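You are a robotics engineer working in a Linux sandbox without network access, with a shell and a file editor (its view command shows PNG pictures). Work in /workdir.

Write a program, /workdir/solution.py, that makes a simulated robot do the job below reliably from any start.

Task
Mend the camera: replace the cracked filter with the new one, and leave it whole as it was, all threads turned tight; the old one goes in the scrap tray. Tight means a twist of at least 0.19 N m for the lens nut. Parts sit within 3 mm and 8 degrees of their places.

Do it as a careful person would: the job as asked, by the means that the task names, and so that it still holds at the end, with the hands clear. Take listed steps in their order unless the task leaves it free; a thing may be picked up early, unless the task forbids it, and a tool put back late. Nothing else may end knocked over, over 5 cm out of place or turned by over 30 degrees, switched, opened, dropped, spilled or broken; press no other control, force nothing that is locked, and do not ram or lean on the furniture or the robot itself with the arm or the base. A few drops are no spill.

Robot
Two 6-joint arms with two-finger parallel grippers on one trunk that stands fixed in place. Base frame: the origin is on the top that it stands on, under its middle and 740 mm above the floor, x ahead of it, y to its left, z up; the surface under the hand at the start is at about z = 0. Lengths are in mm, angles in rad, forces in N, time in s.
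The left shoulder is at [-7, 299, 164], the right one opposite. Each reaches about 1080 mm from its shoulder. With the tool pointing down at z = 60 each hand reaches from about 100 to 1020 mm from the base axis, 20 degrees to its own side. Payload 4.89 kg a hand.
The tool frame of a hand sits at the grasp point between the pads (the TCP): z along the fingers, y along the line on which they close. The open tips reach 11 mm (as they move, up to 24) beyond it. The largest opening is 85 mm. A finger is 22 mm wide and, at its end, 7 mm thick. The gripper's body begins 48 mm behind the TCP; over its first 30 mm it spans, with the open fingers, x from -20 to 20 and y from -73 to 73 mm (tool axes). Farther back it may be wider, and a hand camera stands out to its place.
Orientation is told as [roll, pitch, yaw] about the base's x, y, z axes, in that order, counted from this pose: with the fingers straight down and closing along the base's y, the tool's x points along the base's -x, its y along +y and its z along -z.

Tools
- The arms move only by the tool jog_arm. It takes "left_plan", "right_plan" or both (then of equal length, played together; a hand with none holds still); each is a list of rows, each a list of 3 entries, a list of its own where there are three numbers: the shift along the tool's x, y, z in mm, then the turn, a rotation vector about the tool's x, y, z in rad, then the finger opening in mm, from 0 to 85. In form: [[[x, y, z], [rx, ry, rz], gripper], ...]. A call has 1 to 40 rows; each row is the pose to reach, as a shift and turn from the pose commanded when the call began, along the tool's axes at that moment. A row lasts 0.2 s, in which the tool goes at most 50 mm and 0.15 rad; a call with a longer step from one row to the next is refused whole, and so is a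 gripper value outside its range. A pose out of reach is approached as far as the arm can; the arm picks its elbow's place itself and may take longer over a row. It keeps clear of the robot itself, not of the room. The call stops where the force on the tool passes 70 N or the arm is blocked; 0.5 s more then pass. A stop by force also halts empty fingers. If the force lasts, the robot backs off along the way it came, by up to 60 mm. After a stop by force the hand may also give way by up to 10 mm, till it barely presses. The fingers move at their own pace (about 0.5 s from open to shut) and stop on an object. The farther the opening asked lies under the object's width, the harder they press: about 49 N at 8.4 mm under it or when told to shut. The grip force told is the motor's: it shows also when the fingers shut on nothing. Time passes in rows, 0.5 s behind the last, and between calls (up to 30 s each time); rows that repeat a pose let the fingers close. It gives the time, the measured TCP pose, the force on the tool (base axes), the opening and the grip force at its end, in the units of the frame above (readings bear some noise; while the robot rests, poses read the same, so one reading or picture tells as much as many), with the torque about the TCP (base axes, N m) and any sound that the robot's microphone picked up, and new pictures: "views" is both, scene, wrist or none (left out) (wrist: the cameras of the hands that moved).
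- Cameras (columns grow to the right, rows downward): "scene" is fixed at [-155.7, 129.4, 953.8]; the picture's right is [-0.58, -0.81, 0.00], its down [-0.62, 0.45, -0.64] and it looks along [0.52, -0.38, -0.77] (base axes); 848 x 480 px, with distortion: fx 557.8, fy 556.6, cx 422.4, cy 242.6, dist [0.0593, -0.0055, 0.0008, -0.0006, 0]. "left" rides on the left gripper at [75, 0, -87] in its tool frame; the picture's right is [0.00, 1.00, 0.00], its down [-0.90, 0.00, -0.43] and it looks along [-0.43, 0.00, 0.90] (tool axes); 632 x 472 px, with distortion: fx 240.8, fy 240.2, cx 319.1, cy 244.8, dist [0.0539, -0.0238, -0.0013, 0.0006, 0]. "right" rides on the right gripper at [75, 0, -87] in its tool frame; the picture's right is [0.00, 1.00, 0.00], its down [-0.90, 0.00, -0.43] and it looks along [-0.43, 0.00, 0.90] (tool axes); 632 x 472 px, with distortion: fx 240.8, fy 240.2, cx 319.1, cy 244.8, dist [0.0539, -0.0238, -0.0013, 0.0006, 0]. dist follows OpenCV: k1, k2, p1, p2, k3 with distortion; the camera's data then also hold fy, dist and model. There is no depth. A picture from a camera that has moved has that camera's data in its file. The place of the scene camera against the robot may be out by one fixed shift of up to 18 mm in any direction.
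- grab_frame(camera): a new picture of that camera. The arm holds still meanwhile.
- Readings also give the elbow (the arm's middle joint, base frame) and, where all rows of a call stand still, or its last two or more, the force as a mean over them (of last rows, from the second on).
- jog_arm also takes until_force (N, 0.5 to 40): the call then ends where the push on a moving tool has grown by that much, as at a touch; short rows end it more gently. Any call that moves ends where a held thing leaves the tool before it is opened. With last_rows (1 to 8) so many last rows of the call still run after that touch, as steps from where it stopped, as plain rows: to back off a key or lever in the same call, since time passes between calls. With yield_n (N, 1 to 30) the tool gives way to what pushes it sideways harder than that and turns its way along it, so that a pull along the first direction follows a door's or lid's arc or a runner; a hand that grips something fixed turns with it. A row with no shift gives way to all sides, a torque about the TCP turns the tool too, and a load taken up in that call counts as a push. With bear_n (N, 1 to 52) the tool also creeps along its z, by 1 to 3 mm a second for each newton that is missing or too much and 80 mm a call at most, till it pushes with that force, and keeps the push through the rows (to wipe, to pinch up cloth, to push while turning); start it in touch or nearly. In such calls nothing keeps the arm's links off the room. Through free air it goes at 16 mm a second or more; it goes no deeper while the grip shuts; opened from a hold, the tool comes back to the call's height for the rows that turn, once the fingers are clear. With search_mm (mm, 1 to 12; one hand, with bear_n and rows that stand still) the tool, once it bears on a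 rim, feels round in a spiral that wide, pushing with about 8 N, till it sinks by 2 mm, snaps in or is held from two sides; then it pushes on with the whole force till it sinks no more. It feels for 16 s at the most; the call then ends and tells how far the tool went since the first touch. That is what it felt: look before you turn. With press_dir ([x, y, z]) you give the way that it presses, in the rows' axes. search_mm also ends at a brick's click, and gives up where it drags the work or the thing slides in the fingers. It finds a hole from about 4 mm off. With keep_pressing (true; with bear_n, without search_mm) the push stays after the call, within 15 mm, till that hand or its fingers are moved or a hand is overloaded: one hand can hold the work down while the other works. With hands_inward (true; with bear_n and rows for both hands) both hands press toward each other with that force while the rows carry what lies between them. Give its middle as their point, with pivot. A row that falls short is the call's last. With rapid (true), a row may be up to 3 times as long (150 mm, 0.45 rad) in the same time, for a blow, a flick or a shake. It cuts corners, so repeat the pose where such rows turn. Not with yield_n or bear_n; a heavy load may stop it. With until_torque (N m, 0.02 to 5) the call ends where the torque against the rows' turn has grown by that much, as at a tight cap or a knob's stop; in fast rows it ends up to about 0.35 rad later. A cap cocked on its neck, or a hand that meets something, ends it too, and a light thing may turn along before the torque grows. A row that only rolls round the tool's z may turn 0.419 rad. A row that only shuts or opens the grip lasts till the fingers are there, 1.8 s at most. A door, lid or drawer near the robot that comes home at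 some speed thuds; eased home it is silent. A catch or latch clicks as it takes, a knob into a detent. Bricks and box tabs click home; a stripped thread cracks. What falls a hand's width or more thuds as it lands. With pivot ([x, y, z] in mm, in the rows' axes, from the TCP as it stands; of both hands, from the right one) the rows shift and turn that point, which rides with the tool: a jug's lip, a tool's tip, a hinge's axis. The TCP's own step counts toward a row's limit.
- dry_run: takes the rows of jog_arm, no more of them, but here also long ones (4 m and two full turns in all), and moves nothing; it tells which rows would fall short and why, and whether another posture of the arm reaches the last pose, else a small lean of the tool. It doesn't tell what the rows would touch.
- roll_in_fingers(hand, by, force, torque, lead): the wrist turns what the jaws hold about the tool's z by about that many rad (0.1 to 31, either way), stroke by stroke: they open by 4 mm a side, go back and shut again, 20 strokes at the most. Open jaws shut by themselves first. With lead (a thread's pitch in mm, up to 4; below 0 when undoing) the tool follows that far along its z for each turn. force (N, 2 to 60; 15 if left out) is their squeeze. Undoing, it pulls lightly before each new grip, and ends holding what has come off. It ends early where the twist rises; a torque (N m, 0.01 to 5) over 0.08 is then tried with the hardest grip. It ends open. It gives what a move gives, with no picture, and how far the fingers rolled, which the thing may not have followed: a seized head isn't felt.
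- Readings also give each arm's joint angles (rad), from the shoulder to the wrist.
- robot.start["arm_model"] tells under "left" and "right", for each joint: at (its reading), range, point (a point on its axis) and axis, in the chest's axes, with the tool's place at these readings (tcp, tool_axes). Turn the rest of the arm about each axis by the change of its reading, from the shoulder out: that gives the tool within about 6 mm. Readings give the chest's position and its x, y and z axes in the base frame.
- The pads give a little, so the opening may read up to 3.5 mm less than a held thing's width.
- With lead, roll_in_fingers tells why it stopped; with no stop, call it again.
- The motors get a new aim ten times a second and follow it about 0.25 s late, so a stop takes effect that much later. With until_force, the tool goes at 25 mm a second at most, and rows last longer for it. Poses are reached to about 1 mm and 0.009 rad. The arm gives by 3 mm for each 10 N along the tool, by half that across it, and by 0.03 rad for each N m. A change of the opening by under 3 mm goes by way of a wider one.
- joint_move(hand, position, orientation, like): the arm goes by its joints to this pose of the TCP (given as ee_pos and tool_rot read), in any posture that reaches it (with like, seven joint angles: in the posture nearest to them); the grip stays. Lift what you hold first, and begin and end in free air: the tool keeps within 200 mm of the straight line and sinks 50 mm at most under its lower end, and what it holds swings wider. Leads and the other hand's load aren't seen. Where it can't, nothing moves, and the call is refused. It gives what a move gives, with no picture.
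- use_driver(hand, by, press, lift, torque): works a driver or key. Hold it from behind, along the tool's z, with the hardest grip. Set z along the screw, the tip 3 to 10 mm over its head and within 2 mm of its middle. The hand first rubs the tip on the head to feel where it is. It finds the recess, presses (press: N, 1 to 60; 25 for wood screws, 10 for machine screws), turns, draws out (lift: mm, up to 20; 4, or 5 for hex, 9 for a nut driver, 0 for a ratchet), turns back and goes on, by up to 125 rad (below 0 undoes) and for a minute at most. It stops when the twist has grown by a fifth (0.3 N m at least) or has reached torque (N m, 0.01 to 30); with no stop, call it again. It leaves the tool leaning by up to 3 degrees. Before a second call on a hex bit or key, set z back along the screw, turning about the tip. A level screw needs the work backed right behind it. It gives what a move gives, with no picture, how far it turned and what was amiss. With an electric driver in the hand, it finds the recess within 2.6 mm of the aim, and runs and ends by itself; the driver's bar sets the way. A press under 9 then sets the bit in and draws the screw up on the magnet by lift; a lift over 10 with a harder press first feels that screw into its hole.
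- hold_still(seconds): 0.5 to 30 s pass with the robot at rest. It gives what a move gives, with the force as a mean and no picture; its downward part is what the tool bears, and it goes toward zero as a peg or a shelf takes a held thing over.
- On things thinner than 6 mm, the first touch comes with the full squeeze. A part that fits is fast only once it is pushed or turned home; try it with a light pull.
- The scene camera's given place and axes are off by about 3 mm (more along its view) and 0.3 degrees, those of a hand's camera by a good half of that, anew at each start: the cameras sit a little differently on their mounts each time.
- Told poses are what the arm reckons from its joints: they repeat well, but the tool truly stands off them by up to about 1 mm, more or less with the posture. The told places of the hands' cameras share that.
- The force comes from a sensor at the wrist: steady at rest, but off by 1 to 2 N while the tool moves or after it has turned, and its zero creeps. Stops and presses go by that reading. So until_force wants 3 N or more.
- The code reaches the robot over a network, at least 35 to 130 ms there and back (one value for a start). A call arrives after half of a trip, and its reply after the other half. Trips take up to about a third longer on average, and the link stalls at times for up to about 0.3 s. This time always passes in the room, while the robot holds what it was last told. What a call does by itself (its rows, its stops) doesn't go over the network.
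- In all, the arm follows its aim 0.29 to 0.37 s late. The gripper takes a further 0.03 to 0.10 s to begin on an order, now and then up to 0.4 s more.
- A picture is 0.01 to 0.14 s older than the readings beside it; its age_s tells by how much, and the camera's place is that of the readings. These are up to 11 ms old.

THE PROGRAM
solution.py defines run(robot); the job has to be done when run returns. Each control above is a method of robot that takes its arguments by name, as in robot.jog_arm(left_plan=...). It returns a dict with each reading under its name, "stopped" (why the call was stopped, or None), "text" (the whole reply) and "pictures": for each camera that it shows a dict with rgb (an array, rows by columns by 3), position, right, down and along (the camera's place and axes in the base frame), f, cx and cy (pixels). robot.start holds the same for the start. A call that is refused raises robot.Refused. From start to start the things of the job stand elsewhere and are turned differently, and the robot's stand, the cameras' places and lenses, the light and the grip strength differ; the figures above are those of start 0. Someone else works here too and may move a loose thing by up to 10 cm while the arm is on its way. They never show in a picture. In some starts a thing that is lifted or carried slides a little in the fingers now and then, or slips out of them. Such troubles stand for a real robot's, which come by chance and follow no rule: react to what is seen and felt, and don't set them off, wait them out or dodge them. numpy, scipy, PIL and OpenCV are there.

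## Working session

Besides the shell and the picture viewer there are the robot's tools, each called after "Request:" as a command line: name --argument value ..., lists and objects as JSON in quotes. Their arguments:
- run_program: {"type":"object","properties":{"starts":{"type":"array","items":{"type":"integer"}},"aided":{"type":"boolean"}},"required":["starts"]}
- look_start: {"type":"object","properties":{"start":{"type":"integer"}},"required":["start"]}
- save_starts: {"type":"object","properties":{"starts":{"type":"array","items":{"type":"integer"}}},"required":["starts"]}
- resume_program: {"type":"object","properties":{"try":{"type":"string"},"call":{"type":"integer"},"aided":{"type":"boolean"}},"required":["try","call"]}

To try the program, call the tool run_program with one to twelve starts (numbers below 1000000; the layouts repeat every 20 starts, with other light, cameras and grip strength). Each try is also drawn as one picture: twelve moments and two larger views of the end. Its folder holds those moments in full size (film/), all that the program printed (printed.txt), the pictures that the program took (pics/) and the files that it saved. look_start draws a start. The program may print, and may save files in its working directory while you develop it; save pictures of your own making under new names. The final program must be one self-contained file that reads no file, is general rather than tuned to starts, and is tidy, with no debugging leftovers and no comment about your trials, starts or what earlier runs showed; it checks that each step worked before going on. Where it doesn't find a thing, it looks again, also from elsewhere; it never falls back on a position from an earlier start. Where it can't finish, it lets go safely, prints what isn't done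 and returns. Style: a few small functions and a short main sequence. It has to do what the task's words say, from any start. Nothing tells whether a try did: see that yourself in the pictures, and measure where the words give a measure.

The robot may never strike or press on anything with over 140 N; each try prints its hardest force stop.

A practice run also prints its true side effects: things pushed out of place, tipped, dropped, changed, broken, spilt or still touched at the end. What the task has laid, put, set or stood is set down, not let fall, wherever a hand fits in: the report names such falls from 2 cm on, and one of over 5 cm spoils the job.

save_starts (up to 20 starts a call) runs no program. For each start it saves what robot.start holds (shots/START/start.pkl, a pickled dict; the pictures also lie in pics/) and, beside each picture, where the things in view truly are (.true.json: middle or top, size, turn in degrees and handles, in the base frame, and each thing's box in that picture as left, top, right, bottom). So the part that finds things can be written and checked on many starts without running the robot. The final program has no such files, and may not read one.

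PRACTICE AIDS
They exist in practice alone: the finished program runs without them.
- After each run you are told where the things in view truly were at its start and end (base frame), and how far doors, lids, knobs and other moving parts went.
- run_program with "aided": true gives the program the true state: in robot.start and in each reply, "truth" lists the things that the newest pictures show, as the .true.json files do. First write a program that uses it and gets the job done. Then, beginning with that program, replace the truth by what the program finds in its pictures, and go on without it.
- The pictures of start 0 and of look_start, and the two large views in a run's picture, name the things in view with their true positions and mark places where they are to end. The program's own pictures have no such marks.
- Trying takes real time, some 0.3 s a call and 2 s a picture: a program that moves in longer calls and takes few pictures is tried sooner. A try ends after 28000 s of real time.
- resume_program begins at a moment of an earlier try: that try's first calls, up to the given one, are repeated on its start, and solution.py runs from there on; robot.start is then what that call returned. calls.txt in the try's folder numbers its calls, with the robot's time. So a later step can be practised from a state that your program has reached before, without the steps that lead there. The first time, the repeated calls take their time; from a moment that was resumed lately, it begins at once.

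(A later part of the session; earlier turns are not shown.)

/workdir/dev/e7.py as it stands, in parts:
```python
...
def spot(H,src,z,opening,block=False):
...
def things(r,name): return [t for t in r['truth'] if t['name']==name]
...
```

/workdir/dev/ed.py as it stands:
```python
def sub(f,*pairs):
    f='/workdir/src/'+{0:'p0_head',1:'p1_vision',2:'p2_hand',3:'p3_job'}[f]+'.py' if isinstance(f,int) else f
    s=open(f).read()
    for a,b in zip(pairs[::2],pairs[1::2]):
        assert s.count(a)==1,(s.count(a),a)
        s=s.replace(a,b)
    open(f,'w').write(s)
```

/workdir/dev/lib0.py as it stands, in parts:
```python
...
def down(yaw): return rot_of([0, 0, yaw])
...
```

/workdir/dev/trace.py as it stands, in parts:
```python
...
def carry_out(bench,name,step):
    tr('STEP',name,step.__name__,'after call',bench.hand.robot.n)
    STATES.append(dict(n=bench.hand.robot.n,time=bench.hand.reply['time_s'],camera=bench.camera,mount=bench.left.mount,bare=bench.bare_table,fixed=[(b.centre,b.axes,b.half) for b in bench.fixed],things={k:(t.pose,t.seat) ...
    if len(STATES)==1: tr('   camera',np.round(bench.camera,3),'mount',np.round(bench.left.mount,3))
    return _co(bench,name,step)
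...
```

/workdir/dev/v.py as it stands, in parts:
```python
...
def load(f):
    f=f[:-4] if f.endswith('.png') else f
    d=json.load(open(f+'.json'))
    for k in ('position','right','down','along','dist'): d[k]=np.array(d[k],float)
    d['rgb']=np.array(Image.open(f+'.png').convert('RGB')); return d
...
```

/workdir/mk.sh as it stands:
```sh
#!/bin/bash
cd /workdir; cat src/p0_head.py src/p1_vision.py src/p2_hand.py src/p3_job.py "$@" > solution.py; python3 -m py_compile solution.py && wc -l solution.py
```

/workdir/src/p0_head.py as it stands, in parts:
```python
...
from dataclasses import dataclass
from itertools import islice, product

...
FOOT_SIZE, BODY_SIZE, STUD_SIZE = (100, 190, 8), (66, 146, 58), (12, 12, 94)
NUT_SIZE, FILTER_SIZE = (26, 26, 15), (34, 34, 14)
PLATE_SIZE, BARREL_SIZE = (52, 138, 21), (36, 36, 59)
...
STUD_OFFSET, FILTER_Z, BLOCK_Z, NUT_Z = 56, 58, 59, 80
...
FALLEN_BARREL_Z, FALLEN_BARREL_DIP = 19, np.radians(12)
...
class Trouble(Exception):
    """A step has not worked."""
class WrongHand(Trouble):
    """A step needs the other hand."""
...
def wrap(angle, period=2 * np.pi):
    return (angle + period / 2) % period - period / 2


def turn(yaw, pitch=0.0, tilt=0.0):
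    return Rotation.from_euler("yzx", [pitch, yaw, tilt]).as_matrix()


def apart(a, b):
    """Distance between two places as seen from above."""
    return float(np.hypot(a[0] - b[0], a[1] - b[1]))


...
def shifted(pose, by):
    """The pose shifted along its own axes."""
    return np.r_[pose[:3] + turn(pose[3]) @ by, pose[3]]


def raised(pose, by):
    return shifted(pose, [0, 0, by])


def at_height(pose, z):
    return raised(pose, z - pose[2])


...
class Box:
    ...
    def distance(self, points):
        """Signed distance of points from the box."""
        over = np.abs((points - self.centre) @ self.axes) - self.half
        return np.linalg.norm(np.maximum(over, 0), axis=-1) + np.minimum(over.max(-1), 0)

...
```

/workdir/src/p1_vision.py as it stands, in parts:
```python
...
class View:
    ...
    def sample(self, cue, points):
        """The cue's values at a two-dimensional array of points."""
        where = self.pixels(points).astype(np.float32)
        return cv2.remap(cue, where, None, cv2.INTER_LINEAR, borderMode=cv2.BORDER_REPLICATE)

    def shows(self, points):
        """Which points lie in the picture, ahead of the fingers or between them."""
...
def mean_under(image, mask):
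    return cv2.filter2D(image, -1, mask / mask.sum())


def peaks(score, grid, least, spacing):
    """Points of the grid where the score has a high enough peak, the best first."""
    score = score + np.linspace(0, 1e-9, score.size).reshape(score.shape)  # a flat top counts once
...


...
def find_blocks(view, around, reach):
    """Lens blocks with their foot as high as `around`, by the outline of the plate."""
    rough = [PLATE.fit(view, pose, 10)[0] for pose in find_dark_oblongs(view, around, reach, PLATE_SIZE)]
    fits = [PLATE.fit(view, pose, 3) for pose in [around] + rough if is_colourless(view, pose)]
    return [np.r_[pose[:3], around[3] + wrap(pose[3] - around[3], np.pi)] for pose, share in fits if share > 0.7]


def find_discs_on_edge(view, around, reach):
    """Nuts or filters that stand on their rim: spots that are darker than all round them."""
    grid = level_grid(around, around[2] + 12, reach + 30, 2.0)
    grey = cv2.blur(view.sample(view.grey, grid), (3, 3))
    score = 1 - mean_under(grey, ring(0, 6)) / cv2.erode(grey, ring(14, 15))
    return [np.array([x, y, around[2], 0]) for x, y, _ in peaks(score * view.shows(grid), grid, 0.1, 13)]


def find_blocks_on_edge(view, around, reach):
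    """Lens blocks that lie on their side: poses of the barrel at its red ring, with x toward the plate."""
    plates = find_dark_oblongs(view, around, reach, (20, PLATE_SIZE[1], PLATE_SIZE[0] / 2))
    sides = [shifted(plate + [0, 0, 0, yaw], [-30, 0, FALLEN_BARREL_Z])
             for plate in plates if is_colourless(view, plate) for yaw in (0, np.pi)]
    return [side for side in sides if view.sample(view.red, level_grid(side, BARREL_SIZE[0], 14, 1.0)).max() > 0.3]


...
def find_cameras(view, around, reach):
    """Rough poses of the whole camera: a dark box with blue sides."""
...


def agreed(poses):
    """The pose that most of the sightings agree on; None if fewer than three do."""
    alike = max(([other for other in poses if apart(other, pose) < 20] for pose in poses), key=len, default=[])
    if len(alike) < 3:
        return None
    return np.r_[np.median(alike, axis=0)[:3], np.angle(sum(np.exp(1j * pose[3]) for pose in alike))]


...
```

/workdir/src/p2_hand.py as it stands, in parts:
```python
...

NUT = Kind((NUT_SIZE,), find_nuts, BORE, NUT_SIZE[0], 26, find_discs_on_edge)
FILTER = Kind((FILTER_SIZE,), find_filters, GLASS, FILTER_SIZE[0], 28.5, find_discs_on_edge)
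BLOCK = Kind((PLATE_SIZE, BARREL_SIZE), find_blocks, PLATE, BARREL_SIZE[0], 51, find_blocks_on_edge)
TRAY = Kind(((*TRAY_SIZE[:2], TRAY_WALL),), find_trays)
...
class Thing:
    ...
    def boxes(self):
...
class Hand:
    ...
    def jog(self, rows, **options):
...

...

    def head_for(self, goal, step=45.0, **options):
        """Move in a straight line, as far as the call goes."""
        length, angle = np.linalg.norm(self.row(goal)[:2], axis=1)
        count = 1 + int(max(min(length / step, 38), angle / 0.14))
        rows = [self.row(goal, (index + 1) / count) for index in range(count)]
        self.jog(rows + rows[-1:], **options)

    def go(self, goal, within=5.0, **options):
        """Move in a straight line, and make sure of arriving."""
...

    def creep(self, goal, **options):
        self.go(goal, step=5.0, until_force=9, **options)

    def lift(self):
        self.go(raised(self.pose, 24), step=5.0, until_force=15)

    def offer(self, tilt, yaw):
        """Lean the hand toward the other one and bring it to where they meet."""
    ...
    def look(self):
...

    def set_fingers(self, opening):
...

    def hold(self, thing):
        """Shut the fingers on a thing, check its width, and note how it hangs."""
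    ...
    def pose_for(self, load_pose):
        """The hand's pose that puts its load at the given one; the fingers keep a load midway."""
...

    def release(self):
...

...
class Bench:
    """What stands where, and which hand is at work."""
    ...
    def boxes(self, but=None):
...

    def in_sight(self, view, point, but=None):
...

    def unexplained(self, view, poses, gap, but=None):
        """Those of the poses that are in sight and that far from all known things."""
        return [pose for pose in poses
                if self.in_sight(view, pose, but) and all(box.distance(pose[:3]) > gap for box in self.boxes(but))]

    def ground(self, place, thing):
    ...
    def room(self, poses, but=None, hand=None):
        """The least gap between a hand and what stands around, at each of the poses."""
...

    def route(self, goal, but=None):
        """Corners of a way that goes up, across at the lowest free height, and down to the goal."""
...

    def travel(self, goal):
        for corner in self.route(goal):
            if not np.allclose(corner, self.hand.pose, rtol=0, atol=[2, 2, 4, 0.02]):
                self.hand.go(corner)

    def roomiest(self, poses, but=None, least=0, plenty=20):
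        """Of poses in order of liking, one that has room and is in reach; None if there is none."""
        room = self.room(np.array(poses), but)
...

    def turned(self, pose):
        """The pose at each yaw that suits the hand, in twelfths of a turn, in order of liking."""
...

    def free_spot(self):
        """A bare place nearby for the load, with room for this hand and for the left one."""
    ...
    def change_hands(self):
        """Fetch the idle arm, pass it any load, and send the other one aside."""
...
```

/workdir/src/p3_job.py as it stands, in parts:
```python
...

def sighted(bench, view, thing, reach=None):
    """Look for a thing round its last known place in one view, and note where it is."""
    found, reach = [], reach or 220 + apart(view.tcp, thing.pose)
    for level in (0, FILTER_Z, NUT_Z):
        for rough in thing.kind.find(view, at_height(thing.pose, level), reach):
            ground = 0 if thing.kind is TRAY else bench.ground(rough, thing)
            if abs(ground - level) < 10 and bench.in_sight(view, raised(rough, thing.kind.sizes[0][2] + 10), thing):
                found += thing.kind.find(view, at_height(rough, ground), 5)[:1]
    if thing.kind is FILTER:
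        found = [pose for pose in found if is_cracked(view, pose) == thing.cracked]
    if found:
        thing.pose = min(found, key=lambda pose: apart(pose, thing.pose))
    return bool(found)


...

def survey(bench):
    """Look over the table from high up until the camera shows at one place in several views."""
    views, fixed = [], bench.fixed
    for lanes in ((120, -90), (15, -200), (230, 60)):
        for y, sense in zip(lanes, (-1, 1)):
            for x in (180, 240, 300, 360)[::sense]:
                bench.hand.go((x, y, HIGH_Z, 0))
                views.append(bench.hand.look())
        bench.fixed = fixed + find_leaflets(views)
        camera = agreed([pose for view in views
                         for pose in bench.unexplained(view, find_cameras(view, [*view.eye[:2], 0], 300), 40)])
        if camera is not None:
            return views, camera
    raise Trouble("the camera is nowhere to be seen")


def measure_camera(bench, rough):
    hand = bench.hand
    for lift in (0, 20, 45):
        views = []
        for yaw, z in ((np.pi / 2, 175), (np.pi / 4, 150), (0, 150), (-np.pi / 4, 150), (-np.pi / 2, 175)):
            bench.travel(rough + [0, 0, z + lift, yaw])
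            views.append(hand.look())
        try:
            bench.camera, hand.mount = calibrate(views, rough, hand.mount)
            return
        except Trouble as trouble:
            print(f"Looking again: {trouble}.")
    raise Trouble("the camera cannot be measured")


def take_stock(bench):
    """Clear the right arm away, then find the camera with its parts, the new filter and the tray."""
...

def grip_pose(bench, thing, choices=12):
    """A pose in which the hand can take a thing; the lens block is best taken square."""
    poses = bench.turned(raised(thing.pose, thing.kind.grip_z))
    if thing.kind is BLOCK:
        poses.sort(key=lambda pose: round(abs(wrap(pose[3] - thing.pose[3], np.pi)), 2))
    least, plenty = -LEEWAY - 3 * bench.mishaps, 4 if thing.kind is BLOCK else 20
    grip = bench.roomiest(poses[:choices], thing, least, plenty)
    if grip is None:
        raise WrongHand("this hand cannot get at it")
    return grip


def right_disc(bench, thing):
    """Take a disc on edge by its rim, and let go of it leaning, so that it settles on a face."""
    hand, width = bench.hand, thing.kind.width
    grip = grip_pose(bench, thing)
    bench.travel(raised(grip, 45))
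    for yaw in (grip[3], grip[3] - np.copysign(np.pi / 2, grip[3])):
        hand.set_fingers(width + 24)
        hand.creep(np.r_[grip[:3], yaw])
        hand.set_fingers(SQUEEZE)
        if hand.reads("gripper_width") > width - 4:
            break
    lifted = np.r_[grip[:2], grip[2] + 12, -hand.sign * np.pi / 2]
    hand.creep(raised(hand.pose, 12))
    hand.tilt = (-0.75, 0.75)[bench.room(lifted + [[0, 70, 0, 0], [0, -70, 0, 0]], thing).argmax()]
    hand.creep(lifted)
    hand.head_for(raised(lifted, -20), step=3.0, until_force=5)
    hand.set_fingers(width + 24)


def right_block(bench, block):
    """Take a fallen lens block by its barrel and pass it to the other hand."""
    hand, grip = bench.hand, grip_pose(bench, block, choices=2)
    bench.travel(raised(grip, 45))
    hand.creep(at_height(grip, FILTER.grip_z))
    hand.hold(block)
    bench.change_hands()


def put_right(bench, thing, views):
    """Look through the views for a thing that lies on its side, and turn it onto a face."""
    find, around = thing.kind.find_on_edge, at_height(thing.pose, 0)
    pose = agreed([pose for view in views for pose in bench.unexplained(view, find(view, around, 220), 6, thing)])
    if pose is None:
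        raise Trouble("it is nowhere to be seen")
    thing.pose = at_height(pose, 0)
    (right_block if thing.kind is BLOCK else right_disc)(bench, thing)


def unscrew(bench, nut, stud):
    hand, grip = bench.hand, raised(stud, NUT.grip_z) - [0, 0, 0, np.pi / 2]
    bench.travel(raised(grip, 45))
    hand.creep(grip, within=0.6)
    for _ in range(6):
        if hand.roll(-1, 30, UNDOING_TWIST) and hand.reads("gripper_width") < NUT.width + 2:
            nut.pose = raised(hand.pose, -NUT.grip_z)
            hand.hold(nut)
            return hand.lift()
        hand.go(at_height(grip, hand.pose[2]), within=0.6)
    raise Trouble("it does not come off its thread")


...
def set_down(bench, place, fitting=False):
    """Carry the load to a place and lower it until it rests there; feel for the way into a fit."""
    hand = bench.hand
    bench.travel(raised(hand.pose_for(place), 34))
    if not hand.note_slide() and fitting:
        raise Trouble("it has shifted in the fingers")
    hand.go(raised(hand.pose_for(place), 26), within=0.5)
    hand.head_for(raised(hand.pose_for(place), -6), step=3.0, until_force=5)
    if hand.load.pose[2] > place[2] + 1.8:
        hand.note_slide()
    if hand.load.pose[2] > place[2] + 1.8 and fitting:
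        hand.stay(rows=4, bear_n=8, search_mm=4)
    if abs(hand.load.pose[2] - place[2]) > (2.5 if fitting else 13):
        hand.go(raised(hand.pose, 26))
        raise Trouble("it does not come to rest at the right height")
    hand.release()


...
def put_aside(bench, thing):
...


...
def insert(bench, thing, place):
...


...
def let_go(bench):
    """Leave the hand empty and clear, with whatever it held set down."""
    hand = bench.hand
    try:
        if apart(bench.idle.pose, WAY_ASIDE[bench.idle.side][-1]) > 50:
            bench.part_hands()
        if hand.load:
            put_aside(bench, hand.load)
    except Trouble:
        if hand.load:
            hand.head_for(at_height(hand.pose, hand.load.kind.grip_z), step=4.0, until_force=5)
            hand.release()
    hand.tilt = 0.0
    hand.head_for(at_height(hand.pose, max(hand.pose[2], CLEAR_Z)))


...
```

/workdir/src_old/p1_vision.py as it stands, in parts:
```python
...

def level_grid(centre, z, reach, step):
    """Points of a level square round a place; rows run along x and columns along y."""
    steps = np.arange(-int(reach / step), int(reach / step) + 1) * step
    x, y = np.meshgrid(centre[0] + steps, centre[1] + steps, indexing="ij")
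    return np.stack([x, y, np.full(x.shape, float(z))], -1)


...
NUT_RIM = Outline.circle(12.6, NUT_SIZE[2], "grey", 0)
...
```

```bash
cd /workdir && cat dev/t14.py dev/t13.py dev/drops2.py dev/trace.py dev/v.py dev/g.sh dev/ed.py
```

```text
from t13 import *
def find_rims(view, around, reach, size):
    grid = level_grid(view.eye, around[2] + 0.75 * size[1], (view.eye[2] - around[2]) / 2, 1.0)
    lg=np.log(view.sample(view.grey, grid))
    slopes = np.stack(np.gradient(lg) + (0 * lg,), -1)
    yaws, scores = np.radians(np.arange(-90, 90, 10)), []
    for yaw in yaws:
        along, across, _ = np.moveaxis(np.abs(slopes @ turn(yaw)) / 0.05, -1, 0)
        x, y, _ = np.moveaxis(level_grid((0, 0), 0, 22, 1.0) @ turn(yaw), -1, 0)
        sides = [mean_under(cv2.dilate(np.minimum(edge, 1), None), (abs(a - k * ha) < 0.7) & (abs(b) < hb - 1))
                 for edge, a, b, ha, hb in ((along, x, y, size[0] / 2, size[1] / 2), (across, y, x, size[1] / 2, size[0] / 2)) for k in (1, -1)]
        inside=(abs(x) < size[0] / 2 - 3) & (abs(y) < size[1] / 2 - 3)
        sides.append(mean_under(np.minimum(across*1.5,1),inside))
        scores.append((np.min(sides, 0) + np.mean(sides, 0)) / 2 - mean_under(np.minimum(along, 2), inside))
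    shown=view.shows(grid); grid[..., 2] = yaws[np.argmax(scores, 0)]; sc=np.max(scores, 0)*shown
    g=np.dstack([grid,sc])
    return [np.array([x, y, around[2], yaw,s]) for x, y, yaw,s in peaks(sc, g, 0.55, 25)]
for name,b,thing,P,views in cases():
    size=(11,26) if thing.kind is NUT else (14,34); seen=[]; t=time.time()
    for v in views:
        for level in (0,FILTER_Z,NUT_Z):
            for r in find_rims(v,at_height(thing.pose,level),0,size):
                g=b.ground(r[:4],thing)
                if abs(g-level)<10 and b.in_sight(v,raised(r[:4],25),thing): seen.append(r)
    out=[]
    while seen and len(out)<4:
        al=max(([o for o in seen if apart(o,p)<8] for p in seen),key=len); c=np.median(al,0)
        out.append(('T' if apart(c,P)<8 else tuple((c[:3]-b.camera[:3]).astype(int).tolist()),len(al),round(float(c[4]),2))); seen=[o for o in seen if apart(o,c)>=10 and not any(o is a for a in al)]
    print(name,round(time.time()-t),out)
import sys,time; sys.path.insert(0,'dev')
from v import *; exec(SRC)
class R: start=pickle.load(open(glob.glob('shots/*/start.pkl')[0],'rb'))
def bench_for(name,e):
    S=pickle.load(open(f'runs/{name}/states.pkl','rb'))[0]; b=Bench(R); b.camera=S['camera']; b.fixed=[Box(*x) for x in S['fixed']]; b.bare_table=S['bare']
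    for k,p in e['things'].items(): b.things[k]=Thing(NUT if 'nut' in k else BLOCK if 'block' in k else TRAY if 'tray' in k else FILTER,p,S['things'][k][1],'cracked' in k)
    return b
CASES=[('023_start0','new filter',(371,120,17),17),('023_start0','left nut',(380,119,12),47),('023_start9','new filter',(369,174,17),17),('023_start9','left nut',(374,170,13),47),
('024_start0','new filter',(374,120,17),17),('024_start0','left nut',(378,119,13),33),('024_start0','right nut',(382,119,13),50),('024_start9','right nut',(378,170,12),52),('025_start9','right nut',(344,181,12),18),
('029_start12','left nut',(235,64,21),19),('029_start13','left nut',(214,34,93),16),('029_start15','right nut',(212,-208,13),37),('029_start16','left nut',(312,121,93),46),('029_start9','left nut',(107,-57,13),19)]
def cases():
    for name,key,P,i in CASES:
        L=next(logs(name))[1]; b=bench_for(name,L[i+1])
        yield name,b,b.things[key],np.array(P,float),[V(e) for e in L[i:i+9]]
def score_map(view,centre,z,reach,size):
    grid=level_grid(centre,z,reach,1.0)
    g=np.log(view.sample(view.grey,grid))
    gx,gy=np.gradient(cv2.GaussianBlur(g,(0,0),0.7))
    kernel=level_grid((0,0),0,22,1.0); out=[]
    for yaw in np.radians(np.arange(0,180,10)):
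        c,s=np.cos(yaw),np.sin(yaw); u,v,_=np.moveaxis(kernel@turn(yaw),-1,0)
        gu,gv=np.abs(c*gx+s*gy),np.abs(c*gy-s*gx)
        sides=[]
        for a,bb,ha,hb,ga,gb in((u,v,size[0]/2,size[1]/2,gu,gv),(v,u,size[1]/2,size[0]/2,gv,gu)):
            e=cv2.dilate(np.minimum(ga,.05).astype(np.float32),None)
            sides+=[mean_under(e,(abs(a-k*ha)<.7)&(abs(bb)<hb-1)) for k in (1,-1)]
        inner=mean_under(np.minimum(gu,.1).astype(np.float32),(abs(u)<size[0]/2-3)&(abs(v)<size[1]/2-3))
        out.append((np.min(sides,0)+np.mean(sides,0))/2-inner)
    return np.array(out)*view.shows(grid)/.05,grid
if __name__=='__main__':
  ims=[]
  for name,b,thing,P,views in cases():
    size=(11,26) if thing.kind is NUT else (14,34); z=P[2]+size[1]*.25
    ang=[np.degrees(np.arctan2(apart(v.eye,P),v.eye[2]-z)) if v.shows(P[None,None])[0,0] else 99 for v in views]
    o=[]
    for j in np.argsort(ang)[:3]:
        s,g=score_map(views[j],P,z,30,size); k=np.unravel_index(s.argmax(),s.shape)
        o.append((int(ang[j]),round(float(s.max()),2),int(k[0])*10,int(k[1])-30,int(k[2])-30))
        im=views[j].sample(np.asarray(views[j].lens['rgb']),level_grid(P,z,30,.4)); ims.append(im)
    print(name,o)
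  save(ims,cols=9)

# ---- development: drop parts on their real ways and recover
NAMES={'left nut':'lens nut','right nut':'lens nut'}
def _run(robot):
    bench=Bench(robot); take_stock(bench); rng=np.random.default_rng(int(bench.camera[0]*1e5))
    def dropper(key):
        def drop(bench,thing):
            hand=bench.hand
            if hand is not bench.left: raise WrongHand('left')
            a=raised(hand.pose_for(thing.seat),34); bench.travel(a)
            b=raised(hand.pose_for(bench.free_spot() if key!='cracked filter' else at_height(np.r_[bench.things['scrap tray'].pose[:3],0],4)),34)
            top=bench.route(b)[0]; b=at_height(b,top[2]); hand.go(top); a=top
            n=int(apart(a,b)/45)+1; k=int(rng.integers(0,min(n,4)))
            if rng.random()<.4: hand.go(b); a,b=b,a; k=n-k
            rows=[hand.row(p) for p in np.linspace(a,np.r_[b[:3],a[3]],n+1)[1:]]; rows+=[list(rows[-1]) for _ in range(3)]
            for r in rows[k+1:]: r[2]=thing.kind.width+6
            hand.load=None; hand.opening=thing.kind.width+16; hand.jog(rows); thing.pose=raised(hand.pose,-thing.kind.grip_z)
            hand.go(at_height(hand.pose,300)); hand.look()
            ts=[t for t in hand.reply['truth'] if t['name']==NAMES.get(key,key) and not any(o is not thing and o.kind is thing.kind and apart(o.pose,t['centre'])<5 for o in bench.things.values())]
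            s=f"{key[0]}{key.split()[1][0]} {[(t['tilt'],*np.round(np.array(t['centre'])-bench.camera[:3]).astype(int).tolist()) for t in ts]}".replace(', ',',')
            print(s); tr('DROP',s)
        return drop
    try:
        for key,count,last in (('left nut',3,put_aside),('right nut',2,put_aside),('lens block',4,put_aside),('cracked filter',2,put_in_tray),('new filter',2,put_in_place)):
            for _ in range(count): carry_out(bench,key,dropper(key))
            carry_out(bench,key,last)
    except Trouble as t: print(t)
ATTEMPTS=5


# ================= development tracing (not part of the final program)
import sys, pickle, traceback, inspect
LOG=[]; TR=open('trace.txt','w'); _run=run
def tr(*a): print(*a,file=TR,flush=True)
class Spy:
    def __init__(s,robot): s._r=robot; s.start=robot.start; s.Refused=robot.Refused; s.n=0
    def __getattr__(s,name):
        f=getattr(s._r,name)
        def call(**kw):
            r=f(**kw); s.n+=1
            chain='>'.join(x.function for x in inspect.stack(0)[1:][::-1] if x.function not in ('run','carry_out','jog','head_for','call','<module>') and x.frame.f_globals is globals())
            if name=='dry_run':
                if 'every row' not in r['text']: tr(s.n,chain,'DRY',r['text'][:90].replace('\n',' '))
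                return r
            k=kw.get('hand') or ('left' if 'left_plan' in kw else 'right')
            tr(s.n,chain,k[0],r['time_s'],r[k+'_ee_pos'],r[k+'_tool_rot'][1:],'F',r[k+'_contact_force'],'T',r[k+'_torque'][2],'w',r[k+'_gripper_width'],r[k+'_finger_force'],r.get('fingers rolled',''),r.get('sound',''),(r['stopped'] or '')[:70], f'PIC{len(LOG)}' if kw.get('views') else '', np.round(r[k+'_joint angles'],1) if '_hands' in chain else '')
            return r
        return call
_look=Hand.look
def look(s):
    v=_look(s); LOG.append(dict(tag=inspect.stack(0)[1].function,side=s.side,pic=v.lens,pos=v.tcp,axes=v.tool_axes,width=v.opening,mount=s.mount,yaw=s.pose[3],truth=s.reply.get('truth'),hang=s.hang,
        things={k:t.pose for k,t in BENCH.things.items()},load=[k for k,t in BENCH.things.items() if t is s.load],n=s.robot.n)); return v
Hand.look=look
_nh=Hand.note_hang
def note_hang(s,p): _nh(s,p); tr('   hang',np.round(s.hang,3))
Hand.note_hang=note_hang
_fit=Outline.fit
def fit(s,*a,**k):
    r=_fit(s,*a,**k); c=sys._getframe(1).f_code.co_name
    if c in ('confirm','screw_tight','pick'): tr('   fit',c,np.round(r[0],2),round(r[1],2))
    return r
Outline.fit=fit
_bi=Bench.__init__
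def bench_init(s,robot):
    global BENCH; BENCH=s; _bi(s,robot)
Bench.__init__=bench_init
_co=carry_out; STATES=[]
def carry_out(bench,name,step):
    tr('STEP',name,step.__name__,'after call',bench.hand.robot.n)
    STATES.append(dict(n=bench.hand.robot.n,time=bench.hand.reply['time_s'],camera=bench.camera,mount=bench.left.mount,bare=bench.bare_table,fixed=[(b.centre,b.axes,b.half) for b in bench.fixed],things={k:(t.pose,t.seat) for k,t in bench.things.items()}))
    if len(STATES)==1: tr('   camera',np.round(bench.camera,3),'mount',np.round(bench.left.mount,3))
    return _co(bench,name,step)
def run(robot):
    np.set_printoptions(suppress=True,linewidth=200)
    try: _run(Spy(robot))
    except Exception: traceback.print_exc(file=TR); print(traceback.format_exc()[-400:])
    finally: TR.flush(); pickle.dump(LOG,open('log.pkl','wb')); pickle.dump(STATES,open('states.pkl','wb'))
import json, numpy as np, cv2
from PIL import Image
def load(f):
    f=f[:-4] if f.endswith('.png') else f
    d=json.load(open(f+'.json'))
    for k in ('position','right','down','along','dist'): d[k]=np.array(d[k],float)
    d['rgb']=np.array(Image.open(f+'.png').convert('RGB')); return d
def project(p,P):
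    q=np.asarray(P,float)-p['position']; z=np.maximum(q@p['along'],1e-3)
    x,y=q@p['right']/z,q@p['down']/z
    k1,k2,p1,p2,k3=p['dist']; r=np.minimum(x*x+y*y,3)
    g=1+r*(k1+r*(k2+r*k3))
    return np.stack([p['f']*(x*g+2*p1*x*y+p2*(r+2*x*x))+p['cx'],p['fy']*(y*g+p1*(r+2*y*y)+2*p2*x*y)+p['cy']],-1)
def plane(p,o,a,b,ra,rb,res,grid=10):
    A,B=np.meshgrid(np.arange(*ra,res),np.arange(*rb,res))
    P=np.array(o,float)+A[...,None]*np.array(a,float)+B[...,None]*np.array(b,float)
    uv=project(p,P).astype(np.float32)
    im=cv2.remap(p['rgb'],uv[...,0],uv[...,1],cv2.INTER_CUBIC)
    if grid:
        for u in range(int(np.ceil(ra[0]/grid))*grid,ra[1],grid):
            for v in range(int(np.ceil(rb[0]/grid))*grid,rb[1],grid):
                c=(255,0,0) if (u==0 or v==0) else (0,255,0) if (u%50==0 or v%50==0) else (255,255,0)
                cv2.circle(im,(int(round((u-ra[0])/res)),int(round((v-rb[0])/res))),1,c,-1)
    return im
def save(ims,f='pics/a.png',cols=None):
    cols=cols or len(ims); h=max(i.shape[0] for i in ims); w=max(i.shape[1] for i in ims)
    M=np.zeros((h*((len(ims)+cols-1)//cols),w*cols,3),np.uint8)
    for k,i in enumerate(ims):
        if i.ndim==2: i=np.dstack([i]*3)
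        M[k//cols*h:k//cols*h+i.shape[0],k%cols*w:k%cols*w+i.shape[1]]=np.clip(i,0,255)
    Image.fromarray(M).save(f)
import pickle,glob
def logs(*pats):
    for pat in pats or ('008','011'):
        for f in sorted(glob.glob(f'/workdir/runs/{pat}*/log.pkl')):
            yield f.split('/')[3], pickle.load(open(f,'rb'))
def true(e,name,near=None):
    ts=[t for t in e['truth'] if t['name']==name]
    if not ts: return None
    near=e['pos'] if near is None else near
    t=min(ts,key=lambda t:np.linalg.norm(np.array(t.get('centre',t.get('top'))[:2])-near[:2]))
    t=dict(t); t['p']=np.array(t.get('centre',t.get('top')),float); return t
SRC=''.join(open(f).read() for f in sorted(glob.glob('/workdir/src/p?_*.py')))
np.set_printoptions(precision=2,suppress=True,linewidth=220,sign=' ')
def anytrue(L,name): return next(x for x in (true(e,name) for e in L if e['truth']) if x)
SRC+='''
V=lambda e: View(e['pic'],e['pos'],e['axes'],e['width'],e['mount'])
def draw(im,v,boxes,k=1,col=(255,255,0)):
    for b in boxes:
        S=2*np.indices((2,2,2)).reshape(3,-1).T-1
        for s in S:
            for t in S:
                if np.abs(s-t).sum()==2:
                    P=b.centre+(np.linspace(s,t,60)*b.half)@b.axes.T; q=(P-v.eye)@v.axes; P=P[(q[:,2]>10)&(np.hypot(q[:,0],q[:,1])<1.7*q[:,2])]
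                    if len(P)>1: cv2.polylines(im,[((v.pixels(P)+.5)*k).astype(np.int32)],False,col,1)
    return im
'''
SRC+='''
def crop(e,P,h=50,size=350):
    p=V(e).pixels(np.array(P[:3],float)).astype(int)
    im=np.pad(np.asarray(e['pic']['rgb']),((h,h),(h,h),(0,0)))
    return cv2.resize(im[p[1]:p[1]+2*h,p[0]:p[0]+2*h],(size,size),interpolation=cv2.INTER_CUBIC)
'''
#!/bin/bash
# g.sh run pattern : compact grep of a trace
grep -E "$2" /workdir/runs/$1/trace.txt | sed -E 's/^([0-9]+) [a-z_>]*>([a-z_]+>[a-z_]+>[a-z_]+) /\1 \2 /; s/ T [-0-9.]+//; s/, /,/g; s/stopped in row/row/; s/\((left|right) hand\)//' | cut -c1-${3:-150}
def sub(f,*pairs):
    f='/workdir/src/'+{0:'p0_head',1:'p1_vision',2:'p2_hand',3:'p3_job'}[f]+'.py' if isinstance(f,int) else f
    s=open(f).read()
    for a,b in zip(pairs[::2],pairs[1::2]):
        assert s.count(a)==1,(s.count(a),a)
        s=s.replace(a,b)
    open(f,'w').write(s)
```

```bash
cd /workdir && cp -r src /tmp/src_bak_0830 && python3 - <<'EOF'
import sys; sys.path.insert(0,'dev')
from ed import sub
s=open('src/p1_vision.py').read()
a=s.index('def find_discs_on_edge'); b=s.index('def find_blocks_on_edge')
s=s[:a]+'''def find_discs_on_edge(thickness, diameter, view, around, reach):
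    """Discs that stand on their rim, with x along the axis. From nearly straight above they show as oblongs."""
    grid = level_grid(view.eye, around[2] + 0.75 * diameter, min(reach, (view.eye[2] - around[2]) / 2), 1.0)
    slopes, shown = np.stack(np.gradient(np.log(view.sample(view.grey, grid))), -1) / 0.05, view.shows(grid)
    yaws, scores = np.radians(np.arange(-90, 90, 10)), []
    for yaw in yaws:
        along, across = np.moveaxis(np.abs(slopes @ turn(yaw)[:2, :2]), -1, 0)
        x, y, _ = np.moveaxis(level_grid((0, 0), 0, 22, 1.0) @ turn(yaw), -1, 0)
        inside = (abs(x) < thickness / 2 - 3) & (abs(y) < diameter / 2 - 3)
        edges = [(along, (abs(x - side * thickness) < 0.7) & (abs(y) < diameter / 2 - 1)) for side in (0.5, -0.5)]
        edges += [(across, (abs(y - side * diameter) < 0.7) & (abs(x) < thickness / 2 - 1)) for side in (0.5, -0.5)]
        cues = [mean_under(cv2.dilate(np.minimum(slope, 1), None), edge) for slope, edge in edges]
        cues.append(mean_under(np.minimum(1.5 * across, 1), inside))
        scores.append((np.min(cues, 0) + np.mean(cues, 0)) / 2 - mean_under(np.minimum(along, 2), inside))
    grid[..., 2] = yaws[np.argmax(scores, 0)]
    return [np.array([x, y, around[2], yaw]) for x, y, yaw in peaks(np.max(scores, 0) * shown, grid, 0.55, 25)]


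'''+s[b:]
open('src/p1_vision.py','w').write(s)
sub(1,'''    sides = [shifted(plate + [0, 0, 0, yaw], [-30, 0, FALLEN_BARREL_Z])
             for plate in plates if is_colourless(view, plate) for yaw in (0, np.pi)]
    return [side for side in sides if view.sample(view.red, level_grid(side, BARREL_SIZE[0], 14, 1.0)).max() > 0.3]
''','''    sides = [shifted(plate + [0, 0, 0, yaw], [-30, 0, 0])
             for plate in plates if is_colourless(view, plate) for yaw in (0, np.pi)]
    top = around[2] + BARREL_SIZE[0]
    return [side for side in sides if view.sample(view.red, level_grid(side, top, 14, 1.0)).max() > 0.3]
''','''def agreed(poses):
    """The pose that most of the sightings agree on; None if fewer than three do."""
    alike = max(([other for other in poses if apart(other, pose) < 20] for pose in poses), key=len, default=[])
    if len(alike) < 3:
        return None
    return np.r_[np.median(alike, axis=0)[:3], np.angle(sum(np.exp(1j * pose[3]) for pose in alike))]
''','''def agreed(poses, within, least):
    """The pose that most of the sightings agree on; None if too few do."""
    alike = max(([other for other in poses if apart(other, pose) < within] for pose in poses), key=len, default=[])
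    return np.median([facing(pose, alike[0]) for pose in alike], axis=0) if len(alike) >= least else None
''','''    return [np.r_[pose[:3], around[3] + wrap(pose[3] - around[3], np.pi)] for pose, share in fits if share > 0.7]
''','''    return [facing(pose, around) for pose, share in fits if share > 0.7]
''')
sub(0,'''def level_grid(''','''def facing(pose, like):
    """The pose, turned end for end if that makes it more like the other one."""
    return np.r_[pose[:3], like[3] + wrap(pose[3] - like[3], np.pi)]


def level_grid(''','from itertools import','from functools import partial\nfrom itertools import',
'NUT_SIZE, FILTER_SIZE = (26, 26, 15), (34, 34, 14)','NUT_SIZE, NUT_RIM, FILTER_SIZE = (26, 26, 15), 11, (34, 34, 14)')
sub(2,'NUT_SIZE[0], 26, find_discs_on_edge)','NUT_SIZE[0], 26, partial(find_discs_on_edge, NUT_RIM, NUT_SIZE[0]))',
'FILTER_SIZE[0], 28.5, find_discs_on_edge)','FILTER_SIZE[0], 28.5,\n              partial(find_discs_on_edge, FILTER_SIZE[2], FILTER_SIZE[0]))',
'''    def head_for(self, goal, step=45.0, **options):
        """Move in a straight line, as far as the call goes."""
''','''    def head_for(self, goal, step=None, **options):
        """Move in a straight line, as far as the call goes; a load is carried gently."""
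        step = step or (12.0 if self.load else 45.0)
''','''    def creep(self, goal, **options):
        self.go(goal, step=5.0, until_force=9, **options)
''','''    def creep(self, goal, **options):
        self.go(goal, step=5.0, until_force=9, **options)

    def feel_toward(self, goal):
        """Move slowly until the hand or its load touches something."""
        self.head_for(goal, step=3.0, until_force=5)
''','''    def unexplained(self, view, poses, gap, but=None):
        """Those of the poses that are in sight and that far from all known things."""
        return [pose for pose in poses
                if self.in_sight(view, pose, but) and all(box.distance(pose[:3]) > gap for box in self.boxes(but))]
''','''    def unexplained(self, view, poses):
        """Those of the poses that are in sight and well away from all known things."""
        return [pose for pose in poses
                if self.in_sight(view, pose) and all(box.distance(pose[:3]) > 40 for box in self.boxes())]
''','''    def travel(self, goal):
        for corner in self.route(goal):
            if not np.allclose(corner, self.hand.pose, rtol=0, atol=[2, 2, 4, 0.02]):
                self.hand.go(corner)
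''','''    def travel(self, goal):
        """Follow the route to a goal; after a mishap, feel the way down."""
        hand = self.hand
        for corner in self.route(goal):
            if not np.allclose(corner, hand.pose, rtol=0, atol=[2, 2, 4, 0.02]):
                (hand.creep if self.mishaps and corner[2] < hand.pose[2] - 4 else hand.go)(corner)
''')
s=open('src/p3_job.py').read()
a=s.index('def sighted'); b=s.index('    if thing.kind is FILTER:\n        found')
s=s[:a]+'''def resting(bench, view, thing, find, reach):
    """Poses at which a finder sees the thing rest on the table or on the camera."""
    for level in (0, FILTER_Z, NUT_Z):
        for pose in find(view, at_height(thing.pose, level), reach):
            ground = 0 if thing.kind is TRAY else bench.ground(pose, thing)
            if abs(ground - level) < 10 and bench.in_sight(view, raised(pose, thing.kind.sizes[0][2] + 10), thing):
                yield at_height(pose, ground)


def sighted(bench, view, thing, reach=None):
    """Look for a thing round its last known place in one view, and note where it is."""
    find, reach = thing.kind.find, reach or 220 + apart(view.tcp, thing.pose)
    found = [pose for rough in resting(bench, view, thing, find, reach) for pose in find(view, rough, 5)[:1]]
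'''+s[b:]
a=s.index('def right_disc'); b=s.index('def unscrew')
s=s[:a]+'''def right_disc(bench, thing):
    """Let go of a disc that is held by its rim while it leans, so that it settles on a face."""
    hand = bench.hand
    hand.lift()
    above = np.r_[bench.free_spot()[:2], thing.kind.grip_z + 14, -hand.sign * np.pi / 2]
    bench.travel(above)
    hand.tilt = (-0.75, 0.75)[bench.room(above + [[0, 70, 0, 0], [0, -70, 0, 0]]).argmax()]
    hand.creep(above)
    hand.feel_toward(raised(above, -24))
    hand.release()
    hand.set_fingers(thing.kind.width + 24)


def put_right(bench, thing):
    """Take a thing that lies on its side and turn it onto a face; for the lens block, it takes both hands."""
    hand = bench.hand
    grip = grip_pose(bench, thing, choices=2)
    bench.travel(raised(grip, 45))
    hand.feel_toward(at_height(grip, thing.pose[2] + FILTER.grip_z))
    hand.hold(thing)
    if thing.kind is BLOCK:
        bench.change_hands()
    else:
        right_disc(bench, thing)


'''+s[b:]
open('src/p3_job.py','w').write(s)
sub(3,'''def survey(bench):''','''def locate_on_edge(bench, thing, views):
    """Look through the views for the thing lying on its side, then make sure of it from straight above."""
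    hand, find, near = bench.hand, thing.kind.find_on_edge, thing.kind.width / 3
    rough = agreed([pose for view in views for pose in resting(bench, view, thing, find, 220)], near, least=2)
    if rough is None:
        raise Trouble("it is nowhere to be seen")
    height = thing.kind.sizes[0][1] + 70
    lookout = bench.roomiest([shifted(pose, [hand.mount[0], 0, height]) for pose in bench.turned(rough)], thing)
    if lookout is None:
        raise WrongHand("this hand cannot get over it")
    bench.travel(lookout)
    found = [pose for pose in resting(bench, hand.look(), thing, find, 220) if apart(pose, rough) < near]
    if not found:
        raise Trouble("it is not where it seemed to be")
    thing.pose = found[0]


def survey(bench):''','''        camera = agreed([pose for view in views
                         for pose in bench.unexplained(view, find_cameras(view, [*view.eye[:2], 0], 300), 40)])
''','''        sightings = [bench.unexplained(view, find_cameras(view, [*view.eye[:2], 0], 300)) for view in views]
        camera = agreed(sum(sightings, []), within=20, least=3)
''','''def grip_pose(bench, thing, choices=12):
    """A pose in which the hand can take a thing; the lens block is best taken square."""
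    poses = bench.turned(raised(thing.pose, thing.kind.grip_z))
    if thing.kind is BLOCK:
''','''def grip_pose(bench, thing, on_edge=False):
    """A pose in which the hand can take a thing. The lens block is best taken square, a thing on edge only so."""
    poses = bench.turned(raised(thing.pose, thing.kind.grip_z))
    if thing.kind is BLOCK or on_edge:
''','poses[:choices], thing','poses[:2] if on_edge else poses, thing','''    hand = bench.hand
    grip = grip_pose(bench, thing, choices=2)
''','''    hand, grip = bench.hand, grip_pose(bench, thing, on_edge=True)
''','''    put_right(bench, thing, views)
''','''    locate_on_edge(bench, thing, views)
    put_right(bench, thing)
''','hand.head_for(raised(hand.pose_for(place), -6), step=3.0, until_force=5)','hand.feel_toward(raised(hand.pose_for(place), -6))',
'hand.head_for(at_height(hand.pose, hand.load.kind.grip_z), step=4.0, until_force=5)','hand.feel_toward(at_height(hand.pose, hand.load.kind.grip_z))')
EOF
cat dev/side.py dev/side2.py; grep -n "FALLEN_BARREL" src/*.py
```

```text
def lay_on_side(bench,thing,spot,yaw):
    hand=bench.hand; k=thing.kind
    place=np.array([*spot,0,np.pi/2+hand.hang[3]]); set_down(bench,place); hand.go(raised(hand.pose,60))
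    def rel(d,w,n,**k): hand.jog([[(np.array(d)@hand.axes*i/n).tolist(),(np.array([0,0,w])@hand.axes*i/n).tolist(),hand.opening] for i in range(1,n+1)],**k)
    hand.tilt=0.6; u=np.array([0,np.sin(.6),-np.cos(.6),0]); tip=np.array([spot[0],spot[1]+3,34 if k is BLOCK else 9,np.pi/2])
    hand.go(raised(tip-23.5*u,50)); hand.creep(tip-23.5*u); hand.set_fingers(k.width-8.5); hand.go(raised(hand.pose,50))
    hand.tilt=-0.95; hand.go(hand.pose)
    rel([0,0,0],yaw,8); rel([0,0,-80],0,20,until_force=6); hand.set_fingers(k.width+8)
    rel([0,0,150],0,12); rel([0,0,0],-yaw,8)
    hand.tilt=0; hand.go(np.array([*spot,200,0])); thing.pose=np.array([spot[0]-50,spot[1]+40,100,0])
def _run(robot):
    bench=Bench(robot); take_stock(bench); rng=np.random.default_rng(int(bench.camera[0]*100)); c=bench.camera
    for key in ('new filter','left nut','right nut','lens block'):
        def lay(bench,thing): lay_on_side(bench,thing,(c[0]+70,c[1]+225),rng.uniform(-.6,.2))
        def away(bench,thing):
            bench.travel(np.array([c[0]-60,c[1]-150,200,0])); put_aside(bench,thing)
        try:
            if key=='new filter': continue
            if key!='left nut': carry_out(bench,key,lay)
            carry_out(bench,key,away)
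        except Trouble as t: print(t); break

def lay_on_side(bench,thing,spot,yaw):
    hand=bench.hand; k=thing.kind
    place=np.array([*spot,0,np.pi/2+hand.hang[3]]); set_down(bench,place); hand.go(raised(hand.pose,60))
    def rel(d,w,n,**k): hand.jog([[(np.array(d)@hand.axes*i/n).tolist(),(np.array([0,0,w])@hand.axes*i/n).tolist(),hand.opening] for i in range(1,n+1)],**k)
    hand.tilt=0.6; u=np.array([0,np.sin(.6),-np.cos(.6),0]); tip=np.array([spot[0],spot[1]+3,34 if k is BLOCK else 9,np.pi/2])
    hand.go(raised(tip-23.5*u,50)); hand.creep(tip-23.5*u); hand.set_fingers(k.width-8.5); hand.go(raised(hand.pose,50))
    hand.tilt=-0.95; hand.go(hand.pose)
    rel([0,0,0],yaw,8); rel([0,0,-80],0,20,until_force=6); hand.set_fingers(k.width+8)
    rel([0,0,150],0,12); rel([0,0,0],-yaw,8)
    hand.tilt=0; hand.go(np.array([*spot,200,0])); thing.pose=np.array([spot[0]-50,spot[1]+40,100,0])
def _run(robot):
    bench=Bench(robot); take_stock(bench); rng=np.random.default_rng(int(bench.camera[0]*100)); c=bench.camera
    def lay(bench,thing): lay_on_side(bench,thing,(c[0]+70,c[1]+225),rng.uniform(-.6,.2))
    try:
        for key,st in [('left nut',put_aside),('right nut',put_aside),('lens block',lay),('lens block',put_in_place)]: carry_out(bench,key,st)
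    except Trouble as t: print(t)
src/p0_head.py:23:FALLEN_BARREL_Z, FALLEN_BARREL_DIP = 19, np.radians(12)
src/p2_hand.py:276:            tilt, grip_z = FALLEN_BARREL_DIP, FALLEN_BARREL_Z
```

```bash
cd /workdir && python3 - <<'EOF'
import sys; sys.path.insert(0,'dev')
from ed import sub
sub(3,'''    hand.creep(above)
    hand.feel_toward(raised(above, -24))
''','''    hand.feel_toward(above)
    hand.feel_toward(raised(above, -24))
''')
sub('dev/drops2.py',"n=int(apart(a,b)/45)+1; k=int(rng.integers(0,min(n,4)))","n=min(36,int(apart(a,b)/12)+1); k=int(rng.integers(0,min(n,12)))")
EOF
cat > dev/side3.py <<'EOF'
def lay_on_side(bench,thing,spot,yaw):
    hand=bench.hand; k=thing.kind
    place=np.array([*spot,0,np.pi/2+hand.hang[3]]); set_down(bench,place); hand.go(raised(hand.pose,60))
    def rel(d,w,n,**k): hand.jog([[(np.array(d)@hand.axes*i/n).tolist(),(np.array([0,0,w])@hand.axes*i/n).tolist(),hand.opening] for i in range(1,n+1)],**k)
    hand.tilt=0.6; u=np.array([0,np.sin(.6),-np.cos(.6),0]); tip=np.array([spot[0],spot[1]+3,34 if k is BLOCK else 9,np.pi/2])
    hand.go(raised(tip-23.5*u,50)); hand.creep(tip-23.5*u); hand.set_fingers(k.width-8.5); hand.go(raised(hand.pose,50))
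    hand.tilt=-0.95; hand.go(hand.pose)
    rel([0,0,0],yaw,8); rel([0,0,-80],0,20,until_force=6); hand.set_fingers(k.width+8)
    rel([0,0,150],0,12); rel([0,0,0],-yaw,8)
    hand.tilt=0; hand.go(np.array([*spot,200,0])); thing.pose=np.array([spot[0]-50,spot[1]+40,100,0])
def _run(robot):
    bench=Bench(robot); take_stock(bench); rng=np.random.default_rng(int(bench.camera[0]*100)); c=bench.camera
    def lay(bench,thing): lay_on_side(bench,thing,(c[0]+70,c[1]+225),rng.uniform(-.6,.2))
    def away(bench,thing):
        bench.travel(np.array([c[0]-60,c[1]-150,200,0])); put_aside(bench,thing)
    try:
        for key,st in [('left nut',lay),('left nut',away),('right nut',put_aside),('lens block',lay),('lens block',away),('cracked filter',lay),('cracked filter',put_in_tray)]: carry_out(bench,key,st)
    except Trouble as t: print(t)
ATTEMPTS=5
EOF
./mk.sh dev/trace.py dev/side3.py
```

```text
1137 solution.py
```

Request:
run_program --starts '[0,9,20,29]' --aided true

```text
start 0: the program ran to its end; ended at 1456 s after 598 calls; force stops 0; side effects: none; picture: runs/030_start0/film.png
truly, at the start (base frame, mm): new filter middle [175.0, -89.0, 7.0], turned -114.0 degrees; lens block middle [280.0, -65.0, 89.0], turned -90.0 degrees; lens nut middle [280.0, -9.0, 88.0], turned -90.0 degrees; lens nut middle [280.0, -121.0, 88.0], turned -90.0 degrees; scrap tray top [280.0, -385.0, 4.0], turned -90.0 degrees; leaflet middle [545.0, -15.0, 133.0], turned -86.0 degrees; notebook middle [560.0, -535.0, 7.0], turned -83.0 degrees; masking tape middle [575.0, -800.0, 13.0], turned -90.0 degrees
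truly, at the end (base frame, mm): new filter middle [175.0, -89.0, 7.0], turned -114.0 degrees; lens block middle [87.0, -220.0, 30.0], turned 120.0 degrees; lens nut middle [304.0, -234.0, 8.0], turned -17.0 degrees; lens nut middle [172.0, -185.0, 8.0], turned -157.0 degrees; cracked filter middle [352.0, 121.0, 7.0], turned 10.0 degrees; scrap tray top [280.0, -385.0, 4.0], turned -90.0 degrees; leaflet middle [545.0, -15.0, 133.0], turned -86.0 degrees; scrap tray middle [280.0, -385.0, 11.0], turned -90.0 degrees
Turning the nut over.
The lens block: it lay on its side.
The cracked filter: it lay on its side.
The cracked filter: it is nowhere to be seen.
The cracked filter: it is not between the fingers.
The cracked filter: it is not between the fingers.
The cracked filter: it is not where it seemed to be.
too many mishaps with the cracked filter

start 9: the program ran to its end; ended at 1478 s after 600 calls; force stops 0; side effects: none; picture: runs/030_start9/film.png
truly, at the start (base frame, mm): new filter middle [395.0, -190.0, 7.0], turned -89.0 degrees; lens block middle [280.0, -15.0, 89.0], turned -90.0 degrees; lens nut middle [280.0, 41.0, 88.0], turned -90.0 degrees; lens nut middle [280.0, -71.0, 88.0], turned -90.0 degrees; scrap tray top [280.0, -335.0, 4.0], turned -90.0 degrees; leaflet middle [562.0, -108.0, 133.0], turned -94.0 degrees; notebook middle [560.0, -485.0, 7.0], turned -83.0 degrees; scrap tray middle [280.0, -335.0, 11.0], turned -90.0 degrees
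truly, at the end (base frame, mm): new filter middle [395.0, -190.0, 7.0], turned -89.0 degrees; lens block middle [137.0, -219.0, 30.0], turned -61.0 degrees; lens nut middle [208.0, -171.0, 8.0], turned -179.0 degrees; lens nut middle [160.0, -75.0, 8.0], turned 98.0 degrees; cracked filter middle [340.0, 172.0, 7.0], turned 13.0 degrees; scrap tray top [280.0, -335.0, 4.0], turned -90.0 degrees; leaflet middle [562.0, -108.0, 133.0], turned -94.0 degrees; scrap tray middle [280.0, -335.0, 11.0], turned -90.0 degrees
The left nut: it lay on its side.
The right nut: it slipped out of the fingers.
The right nut: it does not lie true between the fingers.
The lens block: it slipped out of the fingers.
The lens block: it slipped out of the fingers.
The lens block: it slipped out of the fingers.
The cracked filter: it lay on its side.
The cracked filter: it is not where it seemed to be.
The cracked filter: it is not where it seemed to be.
The cracked filter: it is not where it seemed to be.
The cracked filter: it is not between the fingers.
too many mishaps with the cracked filter

start 20: the program ran to its end; ended at 1441 s after 602 calls; force stops 0; side effects: none; picture: runs/030_start20/film.png
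truly, at the start (base frame, mm): new filter middle [175.0, -89.0, 7.0], turned -114.0 degrees; lens block middle [280.0, -65.0, 89.0], turned -90.0 degrees; lens nut middle [280.0, -9.0, 88.0], turned -90.0 degrees; lens nut middle [280.0, -121.0, 88.0], turned -90.0 degrees; scrap tray top [280.0, -385.0, 4.0], turned -90.0 degrees; leaflet middle [545.0, -15.0, 133.0], turned -86.0 degrees; notebook middle [560.0, -535.0, 7.0], turned -83.0 degrees; masking tape middle [575.0, -800.0, 13.0], turned -90.0 degrees
truly, at the end (base frame, mm): new filter middle [175.0, -89.0, 7.0], turned -114.0 degrees; lens block middle [124.0, -245.0, 30.0], turned 120.0 degrees; lens nut middle [208.0, -222.0, 8.0], turned 164.0 degrees; lens nut middle [388.0, -185.0, 8.0], turned -157.0 degrees; cracked filter middle [340.0, 122.0, 7.0], turned 11.0 degrees; scrap tray top [280.0, -385.0, 4.0], turned -90.0 degrees; leaflet middle [545.0, -15.0, 133.0], turned -86.0 degrees; scrap tray middle [280.0, -385.0, 11.0], turned -90.0 degrees
The left nut: it lay on its side.
The lens block: it lay on its side.
The cracked filter: it lay on its side.
The cracked filter: it is nowhere to be seen.
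The cracked filter: it is not between the fingers.
The cracked filter: it is not where it seemed to be.
The cracked filter: it is not where it seemed to be.
too many mishaps with the cracked filter

start 29: the program ran to its end; ended at 1376 s after 582 calls; force stops 0; side effects: none; picture: runs/030_start29/film.png
truly, at the start (base frame, mm): new filter middle [395.0, -190.0, 7.0], turned -89.0 degrees; lens block middle [280.0, -15.0, 89.0], turned -90.0 degrees; lens nut middle [280.0, 41.0, 88.0], turned -90.0 degrees; lens nut middle [280.0, -71.0, 88.0], turned -90.0 degrees; scrap tray top [280.0, -335.0, 4.0], turned -90.0 degrees; leaflet middle [562.0, -108.0, 133.0], turned -94.0 degrees; notebook middle [560.0, -485.0, 7.0], turned -83.0 degrees; masking tape middle [575.0, -750.0, 13.0], turned -90.0 degrees
truly, at the end (base frame, mm): new filter middle [395.0, -190.0, 7.0], turned -89.0 degrees; lens block middle [136.0, -207.0, 30.0], turned 150.0 degrees; lens nut middle [172.0, -123.0, 8.0], turned -157.0 degrees; cracked filter middle [353.0, 172.0, 7.0], turned -13.0 degrees; scrap tray top [280.0, -335.0, 4.0], turned -90.0 degrees; leaflet middle [562.0, -108.0, 133.0], turned -94.0 degrees; scrap tray middle [280.0, -335.0, 11.0], turned -90.0 degrees
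Turning the nut over.
The lens block: it lay on its side.
The cracked filter: it lay on its side.
The cracked filter: it is nowhere to be seen.
The cracked filter: it is not where it seemed to be.
The cracked filter: it is nowhere to be seen.
The cracked filter: it is not between the fingers.
too many mishaps with the cracked filter
```

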